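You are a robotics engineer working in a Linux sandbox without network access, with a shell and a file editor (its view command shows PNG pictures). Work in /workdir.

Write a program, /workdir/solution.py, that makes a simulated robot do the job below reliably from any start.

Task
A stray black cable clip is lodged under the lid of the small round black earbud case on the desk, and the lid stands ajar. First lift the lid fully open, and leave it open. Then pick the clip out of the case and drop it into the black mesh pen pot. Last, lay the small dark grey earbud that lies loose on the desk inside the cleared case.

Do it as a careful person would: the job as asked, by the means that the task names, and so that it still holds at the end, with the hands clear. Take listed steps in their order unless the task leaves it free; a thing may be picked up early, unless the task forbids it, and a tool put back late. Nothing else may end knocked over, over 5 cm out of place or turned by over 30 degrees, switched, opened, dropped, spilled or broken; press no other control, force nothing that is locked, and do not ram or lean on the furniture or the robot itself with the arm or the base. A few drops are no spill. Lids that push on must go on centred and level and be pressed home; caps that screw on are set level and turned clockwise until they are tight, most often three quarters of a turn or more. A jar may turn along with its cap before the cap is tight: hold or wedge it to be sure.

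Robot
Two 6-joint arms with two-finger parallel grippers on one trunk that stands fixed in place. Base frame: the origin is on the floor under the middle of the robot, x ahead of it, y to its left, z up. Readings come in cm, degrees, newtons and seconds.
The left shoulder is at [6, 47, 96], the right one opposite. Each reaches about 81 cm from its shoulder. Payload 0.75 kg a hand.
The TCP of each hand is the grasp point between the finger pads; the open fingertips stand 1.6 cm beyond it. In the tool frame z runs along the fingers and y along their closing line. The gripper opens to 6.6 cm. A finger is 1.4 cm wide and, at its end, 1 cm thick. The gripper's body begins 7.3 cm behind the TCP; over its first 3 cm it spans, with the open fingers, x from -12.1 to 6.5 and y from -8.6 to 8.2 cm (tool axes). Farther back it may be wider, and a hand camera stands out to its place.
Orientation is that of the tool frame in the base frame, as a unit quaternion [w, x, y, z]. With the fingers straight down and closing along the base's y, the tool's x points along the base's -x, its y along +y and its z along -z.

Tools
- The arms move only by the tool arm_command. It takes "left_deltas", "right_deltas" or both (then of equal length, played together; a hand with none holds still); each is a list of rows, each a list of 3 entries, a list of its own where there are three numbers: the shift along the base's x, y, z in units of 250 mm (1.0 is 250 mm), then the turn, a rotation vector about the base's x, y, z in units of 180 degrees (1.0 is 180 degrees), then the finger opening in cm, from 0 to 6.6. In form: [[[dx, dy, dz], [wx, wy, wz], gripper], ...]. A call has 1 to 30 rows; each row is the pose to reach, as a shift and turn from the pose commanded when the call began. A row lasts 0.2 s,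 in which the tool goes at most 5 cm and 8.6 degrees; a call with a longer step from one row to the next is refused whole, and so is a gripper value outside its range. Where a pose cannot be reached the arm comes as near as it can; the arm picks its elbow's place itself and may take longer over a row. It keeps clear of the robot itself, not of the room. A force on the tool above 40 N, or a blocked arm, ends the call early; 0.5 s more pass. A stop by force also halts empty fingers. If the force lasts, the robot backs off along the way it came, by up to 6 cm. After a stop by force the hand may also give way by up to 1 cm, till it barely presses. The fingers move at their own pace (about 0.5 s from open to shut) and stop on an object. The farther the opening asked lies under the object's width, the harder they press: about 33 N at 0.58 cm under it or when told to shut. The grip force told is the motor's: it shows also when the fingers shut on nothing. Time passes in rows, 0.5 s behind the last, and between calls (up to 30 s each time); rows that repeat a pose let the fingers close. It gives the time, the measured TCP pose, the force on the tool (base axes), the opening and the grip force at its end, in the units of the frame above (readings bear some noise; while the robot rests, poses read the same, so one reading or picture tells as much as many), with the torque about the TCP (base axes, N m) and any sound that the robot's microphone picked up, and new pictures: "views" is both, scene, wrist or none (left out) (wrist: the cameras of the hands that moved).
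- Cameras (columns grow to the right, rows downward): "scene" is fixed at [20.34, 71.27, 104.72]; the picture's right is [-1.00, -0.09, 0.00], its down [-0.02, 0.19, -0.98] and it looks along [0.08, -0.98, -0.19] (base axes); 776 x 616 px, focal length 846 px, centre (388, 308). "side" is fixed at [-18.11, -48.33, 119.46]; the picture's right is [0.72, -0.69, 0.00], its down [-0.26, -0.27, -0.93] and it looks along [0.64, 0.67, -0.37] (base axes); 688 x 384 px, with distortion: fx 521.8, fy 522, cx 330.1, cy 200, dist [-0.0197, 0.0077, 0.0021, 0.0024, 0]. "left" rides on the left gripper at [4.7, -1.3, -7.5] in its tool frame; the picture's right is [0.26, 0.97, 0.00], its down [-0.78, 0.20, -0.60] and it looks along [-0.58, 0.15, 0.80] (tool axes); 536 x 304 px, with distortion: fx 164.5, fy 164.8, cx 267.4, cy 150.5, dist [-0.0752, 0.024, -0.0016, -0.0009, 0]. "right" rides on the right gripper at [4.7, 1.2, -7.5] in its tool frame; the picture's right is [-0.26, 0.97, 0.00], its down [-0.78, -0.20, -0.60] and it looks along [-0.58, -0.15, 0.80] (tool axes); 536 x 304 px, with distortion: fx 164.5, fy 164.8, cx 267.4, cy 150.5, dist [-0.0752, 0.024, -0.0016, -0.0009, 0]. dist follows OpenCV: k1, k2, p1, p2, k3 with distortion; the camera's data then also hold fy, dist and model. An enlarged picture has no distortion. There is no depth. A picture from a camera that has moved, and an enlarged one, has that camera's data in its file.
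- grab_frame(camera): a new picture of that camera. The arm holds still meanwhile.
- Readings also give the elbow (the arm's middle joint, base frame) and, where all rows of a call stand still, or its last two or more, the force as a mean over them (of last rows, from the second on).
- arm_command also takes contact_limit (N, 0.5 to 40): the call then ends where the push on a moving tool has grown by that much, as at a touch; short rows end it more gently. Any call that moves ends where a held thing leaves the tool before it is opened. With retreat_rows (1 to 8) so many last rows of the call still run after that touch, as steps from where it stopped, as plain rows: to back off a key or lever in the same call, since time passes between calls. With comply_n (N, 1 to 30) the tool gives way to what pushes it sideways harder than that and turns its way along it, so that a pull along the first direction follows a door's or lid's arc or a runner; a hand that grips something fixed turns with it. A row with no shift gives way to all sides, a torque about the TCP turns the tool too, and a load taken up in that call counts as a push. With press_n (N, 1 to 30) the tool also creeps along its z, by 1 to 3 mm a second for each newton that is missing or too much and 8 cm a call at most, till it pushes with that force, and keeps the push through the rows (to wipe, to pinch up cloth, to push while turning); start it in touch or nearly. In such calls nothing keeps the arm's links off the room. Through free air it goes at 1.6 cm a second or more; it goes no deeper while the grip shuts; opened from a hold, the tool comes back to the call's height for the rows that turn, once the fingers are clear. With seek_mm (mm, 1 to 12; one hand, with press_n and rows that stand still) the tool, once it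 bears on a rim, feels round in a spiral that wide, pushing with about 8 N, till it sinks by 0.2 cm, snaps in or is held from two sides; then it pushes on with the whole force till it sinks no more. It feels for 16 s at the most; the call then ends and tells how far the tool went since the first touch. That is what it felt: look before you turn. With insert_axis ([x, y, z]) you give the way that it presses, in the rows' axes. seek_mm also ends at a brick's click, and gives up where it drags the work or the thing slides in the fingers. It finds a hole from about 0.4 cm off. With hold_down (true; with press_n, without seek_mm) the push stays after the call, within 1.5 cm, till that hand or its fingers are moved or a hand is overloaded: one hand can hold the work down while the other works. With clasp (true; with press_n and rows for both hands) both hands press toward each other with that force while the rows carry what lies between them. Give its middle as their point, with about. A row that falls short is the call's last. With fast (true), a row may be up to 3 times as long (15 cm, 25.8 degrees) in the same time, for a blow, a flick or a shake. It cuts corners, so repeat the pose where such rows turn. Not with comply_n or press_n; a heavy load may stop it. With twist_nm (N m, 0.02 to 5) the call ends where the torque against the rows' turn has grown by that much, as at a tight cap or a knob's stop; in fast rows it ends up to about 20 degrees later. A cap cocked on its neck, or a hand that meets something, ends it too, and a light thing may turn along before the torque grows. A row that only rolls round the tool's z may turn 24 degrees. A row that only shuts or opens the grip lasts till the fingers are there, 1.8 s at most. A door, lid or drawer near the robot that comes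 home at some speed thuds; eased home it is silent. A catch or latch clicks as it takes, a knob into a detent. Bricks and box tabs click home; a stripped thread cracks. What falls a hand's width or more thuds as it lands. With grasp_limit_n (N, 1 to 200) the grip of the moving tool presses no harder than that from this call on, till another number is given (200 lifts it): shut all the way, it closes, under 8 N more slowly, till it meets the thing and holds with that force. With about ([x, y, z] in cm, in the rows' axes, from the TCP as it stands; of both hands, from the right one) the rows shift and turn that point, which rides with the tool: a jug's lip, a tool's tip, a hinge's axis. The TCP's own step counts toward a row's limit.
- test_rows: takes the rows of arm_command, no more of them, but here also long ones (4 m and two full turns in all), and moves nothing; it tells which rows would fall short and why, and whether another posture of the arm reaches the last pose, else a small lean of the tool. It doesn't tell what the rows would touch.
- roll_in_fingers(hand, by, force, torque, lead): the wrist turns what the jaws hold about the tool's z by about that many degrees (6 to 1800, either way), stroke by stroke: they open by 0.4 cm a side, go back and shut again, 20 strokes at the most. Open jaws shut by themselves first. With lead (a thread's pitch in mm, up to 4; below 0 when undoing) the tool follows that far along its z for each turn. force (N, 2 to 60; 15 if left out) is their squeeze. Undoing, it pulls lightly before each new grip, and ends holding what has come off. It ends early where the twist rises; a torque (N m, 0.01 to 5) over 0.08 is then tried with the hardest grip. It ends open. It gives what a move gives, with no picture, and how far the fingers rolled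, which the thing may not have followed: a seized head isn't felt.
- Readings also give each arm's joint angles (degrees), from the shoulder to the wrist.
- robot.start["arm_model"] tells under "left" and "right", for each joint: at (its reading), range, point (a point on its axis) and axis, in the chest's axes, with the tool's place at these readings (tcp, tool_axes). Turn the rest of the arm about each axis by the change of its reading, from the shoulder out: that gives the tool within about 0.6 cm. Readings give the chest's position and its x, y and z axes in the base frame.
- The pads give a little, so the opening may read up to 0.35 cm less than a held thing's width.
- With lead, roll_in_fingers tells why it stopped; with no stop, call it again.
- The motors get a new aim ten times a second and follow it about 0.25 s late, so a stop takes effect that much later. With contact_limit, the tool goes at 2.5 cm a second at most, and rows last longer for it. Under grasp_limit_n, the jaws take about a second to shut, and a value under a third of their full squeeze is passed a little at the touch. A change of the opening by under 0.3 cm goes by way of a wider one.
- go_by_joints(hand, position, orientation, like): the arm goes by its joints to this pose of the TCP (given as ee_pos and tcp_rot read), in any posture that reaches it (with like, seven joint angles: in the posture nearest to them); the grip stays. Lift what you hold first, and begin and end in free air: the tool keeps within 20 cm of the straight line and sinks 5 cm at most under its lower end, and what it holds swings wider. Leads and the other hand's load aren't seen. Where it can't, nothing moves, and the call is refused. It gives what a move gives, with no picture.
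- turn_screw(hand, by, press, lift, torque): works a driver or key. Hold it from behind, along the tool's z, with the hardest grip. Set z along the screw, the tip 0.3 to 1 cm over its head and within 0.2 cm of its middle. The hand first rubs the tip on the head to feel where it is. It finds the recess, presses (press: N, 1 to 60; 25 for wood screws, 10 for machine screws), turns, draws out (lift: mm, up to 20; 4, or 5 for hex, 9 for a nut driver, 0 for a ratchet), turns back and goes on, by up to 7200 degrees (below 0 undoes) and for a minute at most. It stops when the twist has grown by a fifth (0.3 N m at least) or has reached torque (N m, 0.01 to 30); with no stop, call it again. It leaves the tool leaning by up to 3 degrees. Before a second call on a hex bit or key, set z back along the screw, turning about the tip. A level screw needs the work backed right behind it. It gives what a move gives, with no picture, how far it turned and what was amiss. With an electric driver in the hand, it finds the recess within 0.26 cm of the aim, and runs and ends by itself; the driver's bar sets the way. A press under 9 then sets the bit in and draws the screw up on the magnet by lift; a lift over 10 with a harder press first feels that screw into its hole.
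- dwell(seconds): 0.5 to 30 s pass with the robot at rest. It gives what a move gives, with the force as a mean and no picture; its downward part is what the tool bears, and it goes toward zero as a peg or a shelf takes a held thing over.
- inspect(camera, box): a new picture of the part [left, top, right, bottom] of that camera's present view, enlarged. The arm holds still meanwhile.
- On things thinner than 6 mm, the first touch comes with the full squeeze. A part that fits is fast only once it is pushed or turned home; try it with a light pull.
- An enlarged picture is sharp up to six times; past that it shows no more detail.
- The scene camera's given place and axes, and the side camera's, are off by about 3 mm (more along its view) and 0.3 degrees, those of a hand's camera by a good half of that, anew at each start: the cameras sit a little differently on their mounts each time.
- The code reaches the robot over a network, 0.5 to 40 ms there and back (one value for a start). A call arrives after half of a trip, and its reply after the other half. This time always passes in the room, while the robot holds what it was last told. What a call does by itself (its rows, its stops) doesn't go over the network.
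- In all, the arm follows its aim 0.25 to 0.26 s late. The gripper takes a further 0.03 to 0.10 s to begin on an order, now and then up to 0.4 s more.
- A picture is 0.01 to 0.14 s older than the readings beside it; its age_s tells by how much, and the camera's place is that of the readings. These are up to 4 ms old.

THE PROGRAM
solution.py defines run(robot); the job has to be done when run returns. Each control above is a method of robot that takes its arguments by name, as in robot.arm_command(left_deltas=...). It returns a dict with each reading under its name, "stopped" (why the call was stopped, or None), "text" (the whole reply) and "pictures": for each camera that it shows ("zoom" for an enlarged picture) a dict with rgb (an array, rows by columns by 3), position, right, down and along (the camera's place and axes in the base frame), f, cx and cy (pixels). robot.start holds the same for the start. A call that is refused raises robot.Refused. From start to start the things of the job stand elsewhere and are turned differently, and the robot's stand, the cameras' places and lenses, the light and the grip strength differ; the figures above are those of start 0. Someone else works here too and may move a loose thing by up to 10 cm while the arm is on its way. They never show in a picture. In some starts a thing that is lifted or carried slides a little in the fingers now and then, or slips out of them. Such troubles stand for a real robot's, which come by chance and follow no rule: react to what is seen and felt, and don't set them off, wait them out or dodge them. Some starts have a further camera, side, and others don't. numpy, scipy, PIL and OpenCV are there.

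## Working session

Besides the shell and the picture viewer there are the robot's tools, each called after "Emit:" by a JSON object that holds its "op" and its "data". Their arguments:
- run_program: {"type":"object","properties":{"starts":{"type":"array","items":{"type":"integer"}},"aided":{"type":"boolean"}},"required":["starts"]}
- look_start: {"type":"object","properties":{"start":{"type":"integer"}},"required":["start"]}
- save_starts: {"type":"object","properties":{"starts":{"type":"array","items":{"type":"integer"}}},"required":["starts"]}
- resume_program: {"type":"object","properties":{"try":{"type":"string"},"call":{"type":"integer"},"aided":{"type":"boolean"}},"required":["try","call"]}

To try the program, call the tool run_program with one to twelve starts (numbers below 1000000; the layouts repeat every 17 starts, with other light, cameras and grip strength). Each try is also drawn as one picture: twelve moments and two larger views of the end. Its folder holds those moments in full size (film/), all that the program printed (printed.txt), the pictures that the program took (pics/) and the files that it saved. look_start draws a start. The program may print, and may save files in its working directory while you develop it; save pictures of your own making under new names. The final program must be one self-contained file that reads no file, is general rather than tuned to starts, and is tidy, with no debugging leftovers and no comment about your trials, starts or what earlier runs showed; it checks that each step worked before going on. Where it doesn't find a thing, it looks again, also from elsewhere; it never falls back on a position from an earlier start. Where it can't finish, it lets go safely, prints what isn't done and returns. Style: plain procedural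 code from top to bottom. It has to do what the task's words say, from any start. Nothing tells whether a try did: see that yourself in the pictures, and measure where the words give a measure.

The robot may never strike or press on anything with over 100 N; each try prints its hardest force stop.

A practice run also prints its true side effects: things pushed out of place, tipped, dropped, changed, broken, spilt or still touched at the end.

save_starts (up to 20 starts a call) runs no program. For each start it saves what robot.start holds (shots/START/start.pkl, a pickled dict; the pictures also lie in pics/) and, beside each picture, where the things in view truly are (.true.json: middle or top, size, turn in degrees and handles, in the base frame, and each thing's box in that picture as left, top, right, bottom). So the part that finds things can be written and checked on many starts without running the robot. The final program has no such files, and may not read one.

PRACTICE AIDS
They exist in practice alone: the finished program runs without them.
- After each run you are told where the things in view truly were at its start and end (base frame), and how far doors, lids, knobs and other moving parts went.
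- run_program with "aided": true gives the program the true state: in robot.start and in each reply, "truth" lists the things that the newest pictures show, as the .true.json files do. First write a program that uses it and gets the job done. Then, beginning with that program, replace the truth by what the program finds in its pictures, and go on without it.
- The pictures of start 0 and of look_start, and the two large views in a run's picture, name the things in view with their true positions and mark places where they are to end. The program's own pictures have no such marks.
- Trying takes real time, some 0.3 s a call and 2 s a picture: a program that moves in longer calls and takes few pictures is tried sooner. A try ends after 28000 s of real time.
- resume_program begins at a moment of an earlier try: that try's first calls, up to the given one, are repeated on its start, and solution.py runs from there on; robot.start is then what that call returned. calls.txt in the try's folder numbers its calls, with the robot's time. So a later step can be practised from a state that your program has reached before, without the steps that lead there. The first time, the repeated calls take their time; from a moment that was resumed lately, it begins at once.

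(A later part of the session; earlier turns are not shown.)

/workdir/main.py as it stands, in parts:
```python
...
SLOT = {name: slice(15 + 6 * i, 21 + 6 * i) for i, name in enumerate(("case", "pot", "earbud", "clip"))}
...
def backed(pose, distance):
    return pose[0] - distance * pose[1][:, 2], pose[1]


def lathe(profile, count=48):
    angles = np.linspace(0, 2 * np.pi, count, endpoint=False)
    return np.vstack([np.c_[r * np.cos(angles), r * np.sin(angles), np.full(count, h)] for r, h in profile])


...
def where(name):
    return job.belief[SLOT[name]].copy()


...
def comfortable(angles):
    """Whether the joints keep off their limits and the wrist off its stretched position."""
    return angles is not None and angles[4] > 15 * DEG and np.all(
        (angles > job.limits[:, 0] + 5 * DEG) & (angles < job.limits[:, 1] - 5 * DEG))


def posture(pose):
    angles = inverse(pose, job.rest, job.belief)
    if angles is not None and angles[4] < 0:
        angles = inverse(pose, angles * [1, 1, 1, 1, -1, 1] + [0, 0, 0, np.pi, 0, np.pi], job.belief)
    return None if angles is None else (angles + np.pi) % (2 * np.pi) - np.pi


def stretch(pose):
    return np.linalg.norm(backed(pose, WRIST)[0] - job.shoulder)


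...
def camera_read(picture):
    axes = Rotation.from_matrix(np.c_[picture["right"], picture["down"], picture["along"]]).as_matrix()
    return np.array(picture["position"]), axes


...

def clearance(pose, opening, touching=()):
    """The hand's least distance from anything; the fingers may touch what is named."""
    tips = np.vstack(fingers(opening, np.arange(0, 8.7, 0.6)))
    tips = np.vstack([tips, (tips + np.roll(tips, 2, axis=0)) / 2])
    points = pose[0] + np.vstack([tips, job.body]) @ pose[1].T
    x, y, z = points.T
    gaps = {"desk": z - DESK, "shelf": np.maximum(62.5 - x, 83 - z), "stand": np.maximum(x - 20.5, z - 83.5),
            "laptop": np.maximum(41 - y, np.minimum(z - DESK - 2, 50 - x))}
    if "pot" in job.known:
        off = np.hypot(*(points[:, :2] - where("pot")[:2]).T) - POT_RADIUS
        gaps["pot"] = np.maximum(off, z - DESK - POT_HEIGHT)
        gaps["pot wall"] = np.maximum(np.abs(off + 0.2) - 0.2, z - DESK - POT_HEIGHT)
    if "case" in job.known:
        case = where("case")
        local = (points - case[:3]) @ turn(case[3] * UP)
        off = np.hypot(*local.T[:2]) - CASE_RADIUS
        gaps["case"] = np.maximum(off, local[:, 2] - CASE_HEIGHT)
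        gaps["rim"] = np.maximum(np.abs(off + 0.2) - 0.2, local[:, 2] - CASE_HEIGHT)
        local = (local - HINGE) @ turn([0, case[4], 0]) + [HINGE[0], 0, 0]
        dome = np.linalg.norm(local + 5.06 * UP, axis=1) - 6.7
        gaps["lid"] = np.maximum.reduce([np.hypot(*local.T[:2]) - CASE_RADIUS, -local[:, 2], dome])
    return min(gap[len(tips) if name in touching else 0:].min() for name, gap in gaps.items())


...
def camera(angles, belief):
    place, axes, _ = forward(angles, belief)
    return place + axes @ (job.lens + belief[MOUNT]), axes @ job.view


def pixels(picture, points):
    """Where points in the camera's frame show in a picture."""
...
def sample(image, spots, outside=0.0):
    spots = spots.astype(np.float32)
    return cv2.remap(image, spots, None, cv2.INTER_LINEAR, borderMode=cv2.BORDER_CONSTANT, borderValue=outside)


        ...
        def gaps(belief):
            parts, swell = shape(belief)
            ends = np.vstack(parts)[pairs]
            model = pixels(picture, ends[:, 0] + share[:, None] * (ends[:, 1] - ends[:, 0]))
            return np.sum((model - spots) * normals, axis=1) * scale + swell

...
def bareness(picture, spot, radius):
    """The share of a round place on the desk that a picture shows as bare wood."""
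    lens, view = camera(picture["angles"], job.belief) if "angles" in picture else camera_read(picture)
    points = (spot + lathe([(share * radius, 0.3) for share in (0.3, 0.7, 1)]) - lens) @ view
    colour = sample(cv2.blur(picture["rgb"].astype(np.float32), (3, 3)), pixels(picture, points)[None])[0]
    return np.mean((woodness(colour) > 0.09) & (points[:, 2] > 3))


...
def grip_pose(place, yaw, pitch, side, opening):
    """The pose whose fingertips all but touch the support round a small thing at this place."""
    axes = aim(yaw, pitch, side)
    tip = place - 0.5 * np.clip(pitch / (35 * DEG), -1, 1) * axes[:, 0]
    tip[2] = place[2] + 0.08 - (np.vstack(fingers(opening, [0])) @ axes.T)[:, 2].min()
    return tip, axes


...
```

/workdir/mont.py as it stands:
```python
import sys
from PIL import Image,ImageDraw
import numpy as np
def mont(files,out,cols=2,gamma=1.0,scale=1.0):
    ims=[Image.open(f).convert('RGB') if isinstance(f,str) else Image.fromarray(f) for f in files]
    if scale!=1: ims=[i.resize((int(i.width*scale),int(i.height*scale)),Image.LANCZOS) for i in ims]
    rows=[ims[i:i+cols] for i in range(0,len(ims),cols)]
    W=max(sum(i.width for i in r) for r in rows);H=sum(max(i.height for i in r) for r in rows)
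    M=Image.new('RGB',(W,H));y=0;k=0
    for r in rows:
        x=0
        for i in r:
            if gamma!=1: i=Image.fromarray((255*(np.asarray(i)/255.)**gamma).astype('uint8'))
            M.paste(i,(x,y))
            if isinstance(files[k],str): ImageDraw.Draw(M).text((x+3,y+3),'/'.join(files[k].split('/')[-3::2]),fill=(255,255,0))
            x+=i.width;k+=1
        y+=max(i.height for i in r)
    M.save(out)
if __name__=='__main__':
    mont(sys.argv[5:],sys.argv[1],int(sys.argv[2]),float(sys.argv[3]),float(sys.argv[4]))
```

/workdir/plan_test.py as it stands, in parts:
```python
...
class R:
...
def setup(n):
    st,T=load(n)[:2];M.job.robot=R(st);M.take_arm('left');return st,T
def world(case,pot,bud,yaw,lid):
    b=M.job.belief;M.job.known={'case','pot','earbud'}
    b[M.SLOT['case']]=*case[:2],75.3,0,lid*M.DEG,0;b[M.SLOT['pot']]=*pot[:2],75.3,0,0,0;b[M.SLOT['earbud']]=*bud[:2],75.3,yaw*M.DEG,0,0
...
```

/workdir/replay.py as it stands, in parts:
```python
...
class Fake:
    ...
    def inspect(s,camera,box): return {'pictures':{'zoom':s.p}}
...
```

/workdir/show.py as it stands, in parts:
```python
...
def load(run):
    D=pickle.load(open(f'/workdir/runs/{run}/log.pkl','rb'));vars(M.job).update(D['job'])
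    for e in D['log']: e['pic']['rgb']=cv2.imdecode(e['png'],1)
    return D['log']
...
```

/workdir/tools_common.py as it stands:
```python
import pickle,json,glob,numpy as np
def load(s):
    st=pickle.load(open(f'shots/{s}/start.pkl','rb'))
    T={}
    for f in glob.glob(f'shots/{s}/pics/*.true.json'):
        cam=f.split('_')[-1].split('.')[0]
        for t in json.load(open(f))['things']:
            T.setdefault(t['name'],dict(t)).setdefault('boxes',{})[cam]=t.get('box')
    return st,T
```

```bash
cd /workdir; python3 brief.py 015; grep "measure\|choose" runs/015_start110/log.txt | grep "earbud\|choose\|pot OK" | cut -c1-190 | tail -12
```

```text
## 015_start101 c0.4 c0.4 |44 push_lid c0.9 |62 locate clip s0.67 |69 pick clip c2.2 s0.67 s0.68 g1.04 |85 drop_in_pot c0.3 |101 seen_in_pot s0.57 |108 pick bud c0.4 g1.54 |122 lay c0.3 |127 lay c0.6 |140 locate bud s0.60 [176.8s, real time 359 cpu 26] minq {'case': 0.83, 'pot': 0.9, 'earbud': 1.0} F26
## 015_start102 <<14 pot_stayed True [0.0, 0.0, 0.24]>> <<20 pot_stayed True [0.0, 0.0, 0.24]>> c3.9 c3.9 |53 push_lid c2.2 |71 locate clip s0.73 |78 pick clip c2.1 s0.66 s0.65 g1.01 |94 drop_in_pot c4.2 |109 seen_in_pot s0.58 |118 pick bud c3.9 <127 no earbud q0.22> |133 locate bud s0.04! |140 find bud |142 pick bud c2.6 g1.54 |157 lay c0.2 |171 locate bud s0.60 [216.8s, real time 424 cpu 34] minq {'case': 0.84, 'pot': 0.52, 'earbud': 1.0} F32
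## 015_start103 c1.2 c1.2 |45 push_lid c6.1 |63 locate clip s0.72 |70 pick clip c2.1 s0.63 s0.62 g1.03 |86 drop_in_pot c1.5 |101 seen_in_pot s0.62 |109 pick bud c1.2 g1.51 |123 lay c1.1 |138 locate bud s0.59 [194.8s, real time 388 cpu 28] minq {'case': 0.85, 'pot': 0.7, 'earbud': 1.0} F17
## 015_start104 <<15 pot_stayed True [0.0, 0.19, 0.3]>> <<21 pot_stayed True [0.17, 0.19, 0.3]>> c5.9 c2.2 |58 push_lid c0.6 |76 locate clip s0.73 |83 pick clip c1.9 s0.72 s0.69 g1.01 |99 drop_in_pot c5.1 <109 no pot q0.37> |114 drop_in_pot c5.3 <124 no pot q0.47> |132 seen_in_pot s0.37 |140 pick bud c4.3 g1.52 <155 miss [-0.68, -0.17, -1.01]> |155 lay c1.4 |168 locate bud s0.62 [205.9s, real time 445 cpu 36] minq {'case': 0.84, 'pot': 0.52, 'earbud': 0.98} F30
## 015_start105 c11.2 c4.1 |55 bare_spot |60 pick bud c4.1 <<67 pot_stayed True [0.3, 0.0, 0.0]>> g1.51 |76 lay c1.0 |90 locate bud |97 find bud c4.2 c1.6 |108 push_lid c0.0 |126 locate clip s0.72 |133 pick clip c2.1 s0.63 s0.62 g1.0 |150 drop_in_pot c3.1 |166 seen_in_pot s0.39 |174 pick bud c5.1 g1.94 |189 lay c0.6 |194 lay c0.6 |207 locate bud s0.60 [297.0s, real time 540 cpu 41] minq {'case': 0.74, 'pot': 0.67, 'earbud': 1.0} F27
## 015_start106 <<14 pot_stayed True [0.0, 0.0, 0.24]>> <<20 pot_stayed True [0.0, 0.0, 0.27]>> <<53 pot_stayed True [0.0, 0.0, 0.24]>> cNone c1.5 |57 bare_spot <<61 pot_stayed True [0.05, 0.0, 0.21]>> |62 pick bud c1.5 <<69 pot_stayed True [0.56, 0.0, 0.19]>> <72 no earbud q0.00> |77 locate bud |85 find bud c7.7 c5.5 |88 bare_spot |93 pick bud c5.5 g1.93 |107 lay c0.1 |119 locate bud |125 find bud c0.9 c0.8 |127 push_lid c1.0 <<133 pot_stayed True [0.01, 0.0, 0.23]>> <<146 pot_stayed True [0.0, 0.0, 0.23]>> |147 locate clip s0.67 |154 pick clip c2.2 s0.70 s0.68 g1.01 |171 drop_in_pot c1.4 |187 seen_in_pot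 <<193 pot_stayed True [0.06, 0.0, 0.46]>> s0.59 |195 pick bud c0.9 <<200 pot_stayed True [0.0, 0.0, 0.32]>> g1.52 |209 lay c1.6 |215 find pot <<224 pot_stayed False []>> <<224 travel False to [45.68 15.79 83.23] miss [-10.16  -4.16  16.19] rot 150.1 F [11.5, -14.3, 3.3] open 1.52 stret>> |224 lay c1.2 <<230 pot_stayed True [0.0, 0.0, 0.45]>> |239 locate bud <<246 pot_stayed True [0.0, 0.0, 0.4]>> s0.62 [355.8s, real time 668 cpu 50] minq {'case': 0.83, 'pot': 0.71, 'earbud': 0.53} F22
## 015_start107 c1.1 c1.1 |43 push_lid c0.0 |62 locate clip s0.69 |69 pick clip c1.8 s0.66 s0.62 g1.04 |85 drop_in_pot c4.8 <96 no pot q0.62> |101 drop_in_pot c5.0 |116 seen_in_pot s0.43 |124 pick bud c1.1 g1.54 |139 lay c0.2 |152 locate bud s0.59 [192.2s, real time 386 cpu 28] minq {'case': 0.83, 'pot': 0.64, 'earbud': 1.0} F25
## 015_start108 <<26 pot_stayed True [0.29, 0.05, 0.0]>> c7.0 c2.6 |51 bare_spot |56 pick bud c2.6 |62 find pot <<69 pot_stayed False []>> <<69 travel False to [54.48 12.84 81.98] miss [-23.53 -18.36  14.39] rot 142.9 F [2.2, -3.0, -5.2] open 3.02 stretc>> |69 locate bud |75 find bud c7.1 c3.0 |77 bare_spot |82 pick bud c3.0 g1.48 |96 lay c0.0 |107 locate bud |113 find bud c1.0 c0.7 |123 push_lid c0.0 |142 locate clip s0.71 |149 pick clip c1.9 s0.68 s0.64 g1.01 |166 drop_in_pot c3.3 |181 seen_in_pot s0.47 |189 pick bud c0.9 g1.52 |204 lay c0.1 |217 locate bud s0.58 [288.8s, real time 545 cpu 41] minq {'case': 0.85, 'pot': 0.84, 'earbud': 1.0} F24
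## 015_start109 cNone cNone |57 push_lid c0.2 |76 locate clip s0.71 |83 pick clip c2.2 s0.61 s0.58 g1.03 |99 drop_in_pot c1.4 |115 seen_in_pot s0.64 |123 pick bud cNone [144.9s, real time 317 cpu 36] minq {'case': 0.86, 'pot': 0.9, 'earbud': 0.67} F24
## 015_start110 cNone cNone |44 push_lid c0.0 |62 locate clip s0.70 |69 pick clip c2.0 s0.67 s0.63 g1.03 |86 drop_in_pot c1.7 |102 seen_in_pot s0.61 |110 pick bud cNone [144.7s, real time 283 cpu 28] minq {'case': 0.85, 'pot': 0.93, 'earbud': 0.67} F22
[ 37   41.9] measure earbud OK score 0.16 q 0.70 misfit 8/484 [ 63.46  45.72  75.3  126.93   0.    -0.01]  off [ 0.26 -0.24  0.43 -1.47 -0.25 -0.73] sh [ 0.13 -0.25  0.39]
[ 43   47.4] measure earbud out of view
[ 44   47.4] choose None
[ 44   47.4] choose None
[ 44   47.4] choose ('cost 0.0 gap 1.82', (0, 0.0, 0.9424777960769379))
[ 69   82.0] choose ('cost 2.0 gap 0.68', (np.float64(2.3499999999999943), [np.float64(1.552917537340198), 0.0, 0.0, np.float64(2.3499999999999943)]))
[ 92  118.0] measure pot OK score 0.56 q 0.95 misfit 4/7 [38.98 -0.36 75.3   0.62  0.    0.01]  off [ 0.07 -0.65  0.35 -1.62  0.81 -0.5 ] sh [ 0.02 -0.47 -0.12]
[ 92  118.0] choose ('cost 1.7 gap 0.77', (2.0300000000000002, (-30, 10, 2, 0)))
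[ 97  121.1] measure pot OK score 0.60 q 0.95 misfit 3/3 [38.99 -0.37 75.3   0.31  0.    0.02]  off [ 0.11 -0.61  0.33 -1.7   0.81 -0.43] sh [-0.01 -0.41 -0.12]
[102  129.2] measure pot OK score 0.65 q 0.98 misfit 3/3 [38.99 -0.37 75.3   0.17  0.    0.02]  off [ 0.12 -0.61  0.33 -1.74  0.8  -0.41] sh [-0.02 -0.4  -0.12]
[109  140.1] measure pot OK score 0.51 q 1.00 misfit 0/2 [38.98 -0.37 75.3   0.08  0.    0.02]  off [ 0.15 -0.72  0.12 -1.58  0.66 -0.6 ] sh [ 0.02 -0.49 -0.16]
[110  140.1] choose None
```

```bash
cd /workdir; grep "measure earbud\|search\|find" runs/015_start110/log.txt | cut -c1-150 | head -24; echo; grep "measure earbud" runs/015_start109/log.txt | cut -c1-130 | head; echo; sed -n '/\[ 6[0-9] /p' runs/015_start108/log.txt | cut -c1-150 | head -12; python3 show.py 015_start110,015_start109 "name=='earbud' and n<60"
```

```text
[  3    5.9] == find pot case earbud
[  3    5.9] == search ('pot', 'case', 'earbud')
[  7    5.9] measure earbud OK score 0.06 q 0.72 misfit 8/4518 [63.03 45.83 75.3  41.05  0.   -0.02]  off [ 0.17  0.08 -0.06 -1.6   0.85  0.05] sh [ 0
[  7    5.9] -- search -> []
[  7    5.9] -- find -> True
[ 14   16.9] measure earbud OK score 0.22 q 0.80 misfit 3/6 [63.07 45.77 75.3  40.89  0.   -0.02]  off [ 0.11 -0.43  0.5  -1.21  0.18 -0.2 ] sh [ 0.12
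[ 22   26.7] measure earbud OK score 0.23 q 0.67 misfit 9/13 [63.   45.93 75.3  42.23  0.   -0.03]  off [ 0.06 -0.33  0.47 -1.45  0.14 -0.24] sh [ 0.1
[ 29   32.4] measure earbud OK score 0.39 q 0.75 misfit 8/9 [63.06 45.91 75.3  41.97  0.   -0.03]  off [ 0.03 -0.48  0.62 -1.27  0.01 -0.65] sh [ 0.15
[ 37   41.9] measure earbud OK score 0.16 q 0.70 misfit 8/484 [ 63.46  45.72  75.3  126.93   0.    -0.01]  off [ 0.26 -0.24  0.43 -1.47 -0.25 -0.73] s
[ 43   47.4] measure earbud out of view

[  8    5.8] measure earbud no score 0.04 q 0.37 misfit 16/16 at [61.57 32.52]
[  9    5.8] measure earbud no score -0.02 q 0.25 misfit 2/2 at [65.29 40.71]
[ 10    5.8] measure earbud no score -0.16 q 0.25 misfit 2/2 at [63.   17.48]
[ 11    5.8] measure earbud no score -0.07 q 0.00 misfit -1/-1 at [65.57 22.  ]
[ 16   16.0] measure earbud OK score 0.36 q 0.70 misfit 5/8997 [ 55.1   10.57  75.3  136.87   0.    -0.  ]  off [-0.07  0.3   0.04
[ 23   23.1] measure earbud OK score 0.37 q 0.67 misfit 2/2 [ 55.17   9.9   75.3  134.46   0.     0.  ]  off [-0.14  0.21 -0.11  0
[ 30   30.8] measure earbud OK score 0.65 q 1.00 misfit 2/2 [ 55.36   9.76  75.3  133.89   0.    -0.  ]  off [-0.19  0.05 -0.08  0
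[ 38   36.6] measure earbud OK score 0.65 q 1.00 misfit 1/2 [ 55.44   9.82  75.3  133.5    0.     0.  ]  off [-0.26 -0.36  0.15  0
[ 47   46.2] measure earbud OK score 0.36 q 0.75 misfit 5/6 [ 55.44   9.77  75.3  133.68   0.     0.  ]  off [-0.2  -0.1  -0.25  0
[ 55   51.9] measure earbud OK score 0.37 q 1.00 misfit 1/1 [ 55.35   9.69  75.29 133.32   0.    -0.  ]  off [-0.16  0.13 -0.34  0

[ 62   76.2] == find pot
[ 62   76.2] == search ('pot',)
[ 64   76.2] measure pot no score 0.02 q 0.10 misfit 2/2 at [ 61.29 -19.52]
[ 65   76.2] measure pot no score -0.00 q 0.22 misfit 3/3 at [ 63.73 -10.36]
[ 65   76.2] -- search -> ['pot']
[ 67   90.5] travel True to [31.17 -5.75 96.95] miss [-0.17  0.27 -0.43] rot 0.5 F [2.2, -3.0, -5.2] open 3.02 stretch 53.2 q [ 73.  30.  67. -25.  61
[ 67   90.5] == search ['pot']
[ 69   90.5] measure pot OK score 0.43 q 0.92 misfit 5/10 [ 37.67 -10.43  75.3   10.13   0.     0.  ]  off [-0.45  0.36 -0.47  3.09  0.45 -2.74] sh [ 
[ 69   90.5] -- search -> []
[ 69   90.5] -- find -> True
[ 69   90.5] pot_stayed False []
[ 69   90.5] travel False to [54.48 12.84 81.98] miss [-23.53 -18.36  14.39] rot 142.9 F [2.2, -3.0, -5.2] open 3.02 stretch 53.1 q [ 73.  30.  67. -2
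15
```

View /tmp/a.png

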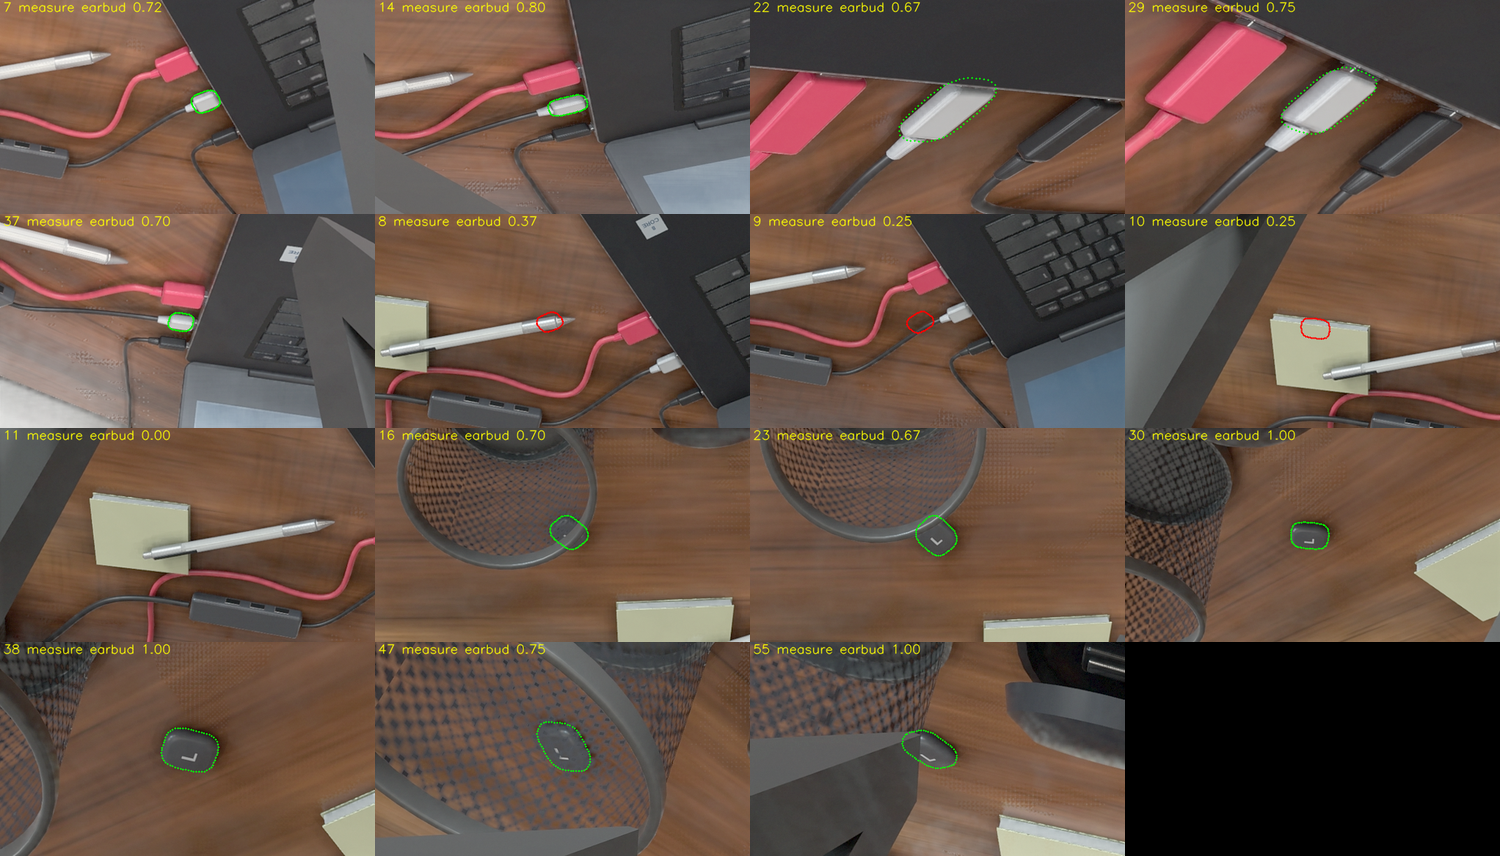

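```bash
cd /workdir; cat > /tmp/x.py <<'E'
exec(open('plan_test.py').read())
import inspect,itertools
src=inspect.getsource(M.clearance).replace('def clearance','def gapsof').replace("return min(gap[len(tips) if name in touching else 0:].min() for name, gap in gaps.items())","return {name:gap[len(tips) if name in touching else 0:].min() for name, gap in gaps.items()}")
exec(src,M.__dict__)
setup(7)
for lid in (25,100):
  world((45,17.2),(45.9,7.6),(55.2,9.9),133,lid); R=[]
  for yaw,pitch,side in itertools.product(range(-180,180,10),range(-48,49,8),(-21,-14,-7,0,7,14,21)):
    pose=M.grip_pose(M.where('earbud')[:3],yaw*M.DEG,pitch*M.DEG,side*M.DEG,3.3)
    st=M.stretch(pose)
    if st>57.5: continue
    G={}
    for b in (0,3.5,7):
        for k,v in M.gapsof(M.backed(pose,b),3.3,('desk',)).items(): G[k]=min(G.get(k,99),v)
    sh=G.pop('shelf'); k=min(G,key=G.get)
    R.append((round(min(G[k],sh+5),2),k,yaw,pitch,side,round(st,1),round(sh,1)))
  R.sort(reverse=True)
  for side in (0,7,14,21):
    print(lid,'side',side,[ (float(r[0]),*r[1:5],float(r[5]),float(r[6])) for r in R if abs(r[4])==side and M.comfortable(M.posture(M.grip_pose(M.where('earbud')[:3],r[2]*M.DEG,r[3]*M.DEG,r[4]*M.DEG,3.3)))][:5])
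E
python3 < /tmp/x.py
```

```text
25 side 0 [(1.96, 'pot', 80, -32, 0, 57.5, -2.9), (1.9, 'lid', -100, 40, 0, 56.9, -3.1), (1.45, 'pot', -100, 32, 0, 57.5, -2.8), (1.25, 'desk', -100, 48, 0, 56.5, -3.4), (1.18, 'pot', -90, 40, 0, 54.7, -0.9)]
25 side 7 [(2.2, 'pot', 70, -32, -7, 57.1, -2.8), (2.01, 'pot', -110, 32, 7, 57.1, -2.6), (1.98, 'pot', 70, -24, -7, 57.3, -1.9), (1.7, 'lid', 80, -32, -7, 55.3, -1.1), (1.56, 'lid', -110, 40, 7, 57.1, -3.4)]
25 side 14 [(2.62, 'pot', -120, 32, 14, 56.8, -2.3), (2.14, 'pot', 60, -32, -14, 56.8, -2.9), (1.83, 'lid', 70, -32, -14, 54.9, -1.1), (1.77, 'pot', -120, 24, 14, 56.3, -0.9), (1.67, 'pot', -110, 32, 14, 54.9, -0.9)]
25 side 21 [(2.7, 'pot', -130, 32, 21, 56.7, -1.9), (2.36, 'pot', -140, 24, 21, 57.4, -1.1), (1.96, 'lid', -120, 40, 21, 55.6, -2.0), (1.87, 'pot', -130, 24, 21, 55.6, -0.2), (1.82, 'lid', 60, -32, -21, 54.7, -1.5)]
100 side 0 [(-0.37, 'lid', -100, 32, 0, 57.5, -2.8), (-0.43, 'pot', -90, 24, 0, 56.9, -0.9), (-0.51, 'lid', 80, -32, 0, 57.5, -2.9), (-0.56, 'pot', -80, 32, 0, 54.1, -0.5), (-0.56, 'lid', -80, 40, 0, 52.7, -0.3)]
100 side 7 [(0.02, 'lid', -90, 40, -7, 56.5, -2.8), (-0.07, 'lid', 90, -40, 7, 56.5, -2.8), (-0.14, 'lid', -90, 48, -7, 55.6, -2.7), (-0.22, 'lid', -80, 32, -7, 55.8, -1.6), (-0.25, 'lid', -80, 40, -7, 54.3, -1.2)]
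100 side 14 [(0.49, 'pot wall', -20, 8, -14, 57.5, -4.3), (0.25, 'pot', 170, -8, 14, 56.8, 1.1), (0.17, 'pot', 60, 0, -14, 56.4, 0.7), (0.15, 'lid', 110, -32, 14, 55.7, -1.6), (-0.04, 'pot', -180, -8, 14, 56.2, 1.8)]
100 side 21 [(1.21, 'pot', -180, 0, 21, 57.3, 0.7), (0.86, 'lid', 170, -8, 21, 55.8, 0.9), (0.65, 'lid', 110, -32, 21, 57.2, -3.2), (0.59, 'lid', 120, -24, 21, 57.4, -2.4), (0.42, 'lid', -70, 32, -21, 57.2, -3.5)]
```

View /workdir/runs/015_start109/film.png

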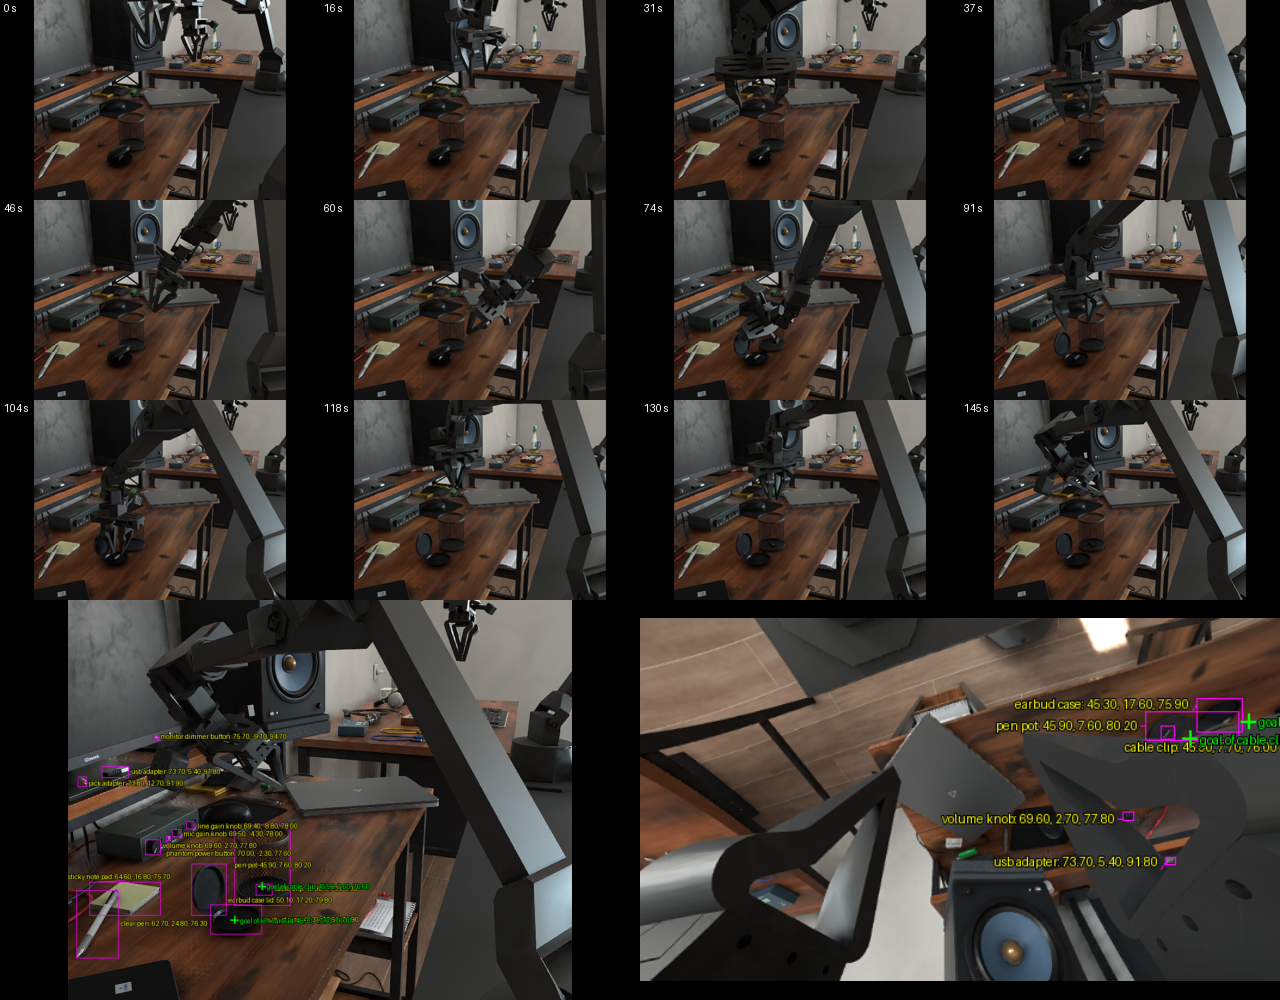

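```bash
cd /workdir; cat > /tmp/x.py <<'E'
exec(open('plan_test.py').read())
import cv2
from mont import mont
ims=[]
for s in range(17):
    st,T=setup(s); pic=st['pictures']['left']; lens,view=M.camera_read(pic)
    x,y=np.meshgrid(np.arange(14,44,.2),np.arange(45,-15,-.2))
    im=M.sample(pic['rgb'],M.pixels(pic,(np.dstack([x,y,0*x+75.3])-lens)@view)).copy()
    for e in (25,30): im[:12,int((e-14)/.2)]=(0,255,0)
    cv2.putText(im,f"{s} {lens[0]:.0f}",(60,30),0,.5,(255,255,0)); ims.append(im)
mont(ims,'/tmp/a.png',9,1,1)
E
python3 < /tmp/x.py
```

```text
(no output)
```

View /tmp/a.png

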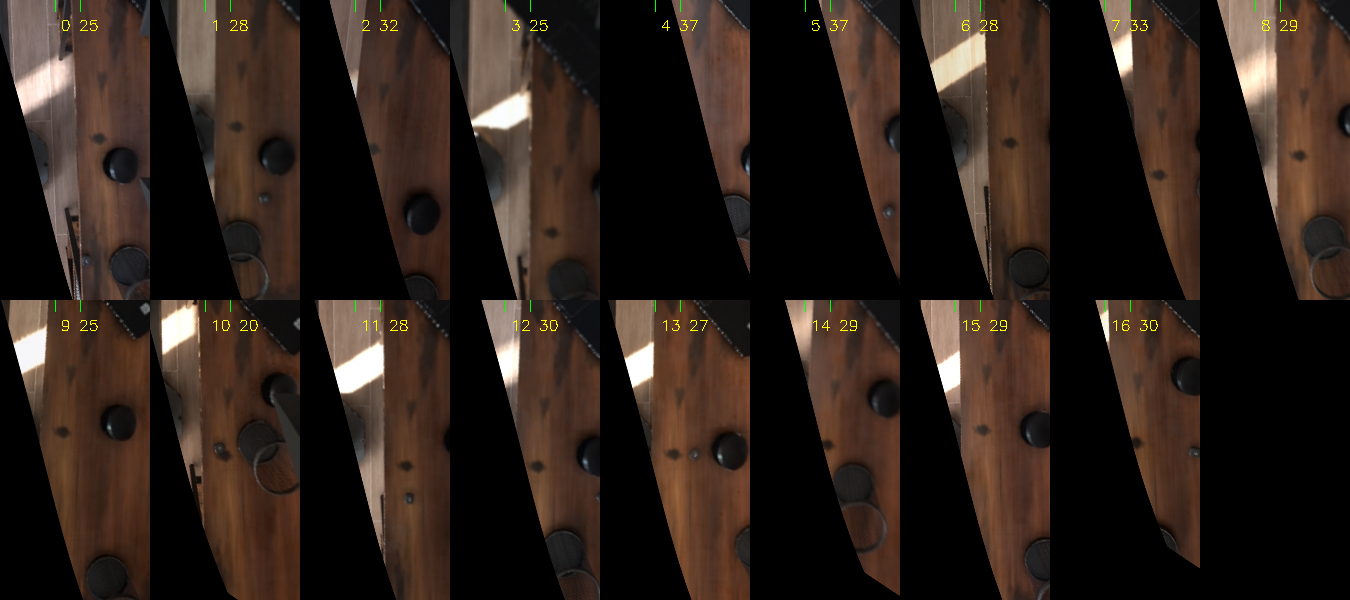

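```bash
cd /workdir; cat > /tmp/x.py <<'E'
import sys;sys.path.insert(0,'.')
import glob,pickle,numpy as np,cv2,json, main as M
from mont import mont
from show import load
np.set_printoptions(precision=2,suppress=True,linewidth=200)
T=[];F=[]
for f in sorted(glob.glob('runs/01[2-5]*/log.pkl')):
    run=f.split('/')[1]
    for e in load(run):
        if e['kind']!='measure' or e['name']!='earbud' or e['fitted'] is None or e['quality']<.6: continue
        p=e['pic'];b=e['fitted'];th=b[M.SLOT['earbud']];lens,view=M.camera(p['angles'],b)
        L=p['rgb'].astype('float32').sum(2)
        s=lambda rs,h:M.sample(L,M.pixels(p,(th[:3]+M.lathe([(r,h) for r in rs])-lens)@view)[None])[0]
        r=np.median(s((.3,.6),.6))/max(1,np.median(s((2,),0)))
        (F if th[1]>40 else T).append(r)
print(len(T),np.percentile(T,[0,5,50,95,99,100]),np.array(F))
ims=[]
for run,ns in (('015_start108',(60,61,62,63)),('015_start106',(213,214,215,216))):
    for n in ns:
        for g in glob.glob(f'runs/{run}/pics/{n:03d}_*.png'):
            im=cv2.imread(g)[...,::-1].copy();j=json.load(open(g[:-3]+'json')) if glob.glob(g[:-3]+'json') else None
            if 'zoom' in g: continue
            im=cv2.resize(im,(536,304));cv2.putText(im,g[14:],(4,16),0,.5,(255,255,0));ims.append(im)
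mont(ims,'/tmp/a.png',3,1,.8)
E
python3 < /tmp/x.py
```

```text
198 [0.62 0.72 0.88 1.02 1.15 1.17] [4.31 3.62 4.1  4.22 3.27]
```

View /tmp/a.png

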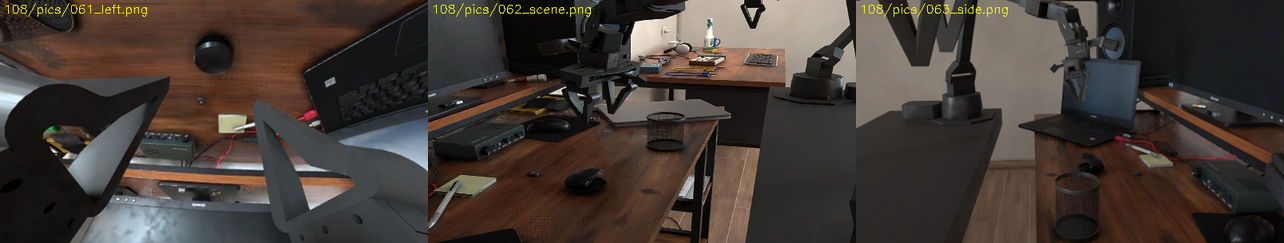

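```bash
cd /workdir; ls runs/015_start108/pics | grep png | sed -n '/^05[5-9]/p;/^06/p;/^07[0-3]/p' | tr '\n' ' '; sed -n '/\[ 5[6-9] /p;/\[ 6[0-2] /p' runs/015_start108/log.txt | cut -c1-170; grep "measure pot OK" runs/015_start108/log.txt | cut -c1-200| head -6
```

```text
055_side.png 056_zoom.png 057_zoom.png 058_zoom.png 061_left.png 062_scene.png 063_side.png 064_left.png 070_left.png 071_scene.png 072_side.png 073_left.png [ 56   61.4] -- bare_spot -> [48.04  8.47 75.3 ]
[ 56   61.4] == pick earbud
[ 56   61.4] choose ('cost 2.6 gap 1.67', (np.float64(3.030000000000001), [np.float64(3.3436583104609436), -0.4188790204786391, 0.0, np.float64(3.030000000000001)]))
[ 57   63.4] grip 3.03 -> 3.02 0.0
[ 62   76.2] == find pot
[ 62   76.2] == search ('pot',)
[ 12   16.1] measure pot OK score 0.47 q 0.84 misfit 8/652649635553 [ 38.06 -10.12  75.3  -12.45   0.     0.  ]  off [-0.36  0.27  0.06  2.67  0.43 -0.83] sh [0.26 0.45 0.08]
[ 18   22.8] measure pot OK score 0.64 q 0.94 misfit 6/9 [ 37.42 -10.25  75.3   -6.1    0.     0.01]  off [-0.57 -0.19  0.02  2.98  0.19 -2.54] sh [0.26 0.5  0.05]
[ 69   90.5] measure pot OK score 0.43 q 0.92 misfit 5/10 [ 37.67 -10.43  75.3   10.13   0.     0.  ]  off [-0.45  0.36 -0.47  3.09  0.45 -2.74] sh [ 0.14  0.44 -0.11]
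[171  213.6] measure pot OK score 0.37 q 0.90 misfit 7/9 [37.54 -9.98 75.3  14.91  0.    0.  ]  off [-0.16 -0.35  0.47  2.86  0.26 -3.31] sh [ 0.2   0.77 -0.22]
[176  216.9] measure pot OK score 0.46 q 0.91 misfit 5/14 [37.49 -9.91 75.3   3.62  0.    0.  ]  off [-0.37 -0.14  0.45  3.02  0.27 -3.17] sh [ 0.23  0.63 -0.19]
[181  224.6] measure pot OK score 0.54 q 0.91 misfit 6/7 [37.51 -9.92 75.3   2.08  0.    0.01]  off [-0.36 -0.29  0.6   3.02  0.28 -3.1 ] sh [ 0.23  0.64 -0.16]
```

```bash
cd /workdir; cat > /tmp/x.py <<'E'
import sys;sys.path.insert(0,'.')
import glob,numpy as np,cv2,json, main as M
from mont import mont
ims=[]
for g in ('070_left','071_scene','072_side'):
    g='runs/015_start108/pics/'+g
    im=cv2.imread(g+'.png')[...,::-1].copy();j=json.load(open(g+'.json'))
    if 'position' not in j: print(j.keys())
    j['rgb']=im; lens,view=M.camera_read(j); P=(np.r_[37.5,-10.2,75.3]+M.lathe([(2.2,.3)],12)-lens)@view
    print(g,M.bareness(j,np.r_[37.5,-10.2,75.3],2.2),P[0],M.pixels(j,P)[0])
    for u in M.pixels(j,P):
        if abs(u).max()<3000: cv2.circle(im,u.astype(int).tolist(),2,(0,255,0),-1)
    ims.append(cv2.resize(im,(536,304)))
mont(ims,'/tmp/a.png',3,1,.9)
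E
python3 < /tmp/x.py
```

```text
runs/015_start108/pics/070_left 0.9097222222222222 [12.74718836 19.50940385 22.97598203] [353.9229089  283.16367155]
runs/015_start108/pics/071_scene 0.05555555555555555 [  3.12670174   7.43717183 101.09201161] [414.17234505 370.25353225]
runs/015_start108/pics/072_side 0.0 [ 4.78890215 18.58846827 60.77964432] [371.13562207 359.34377092]
```

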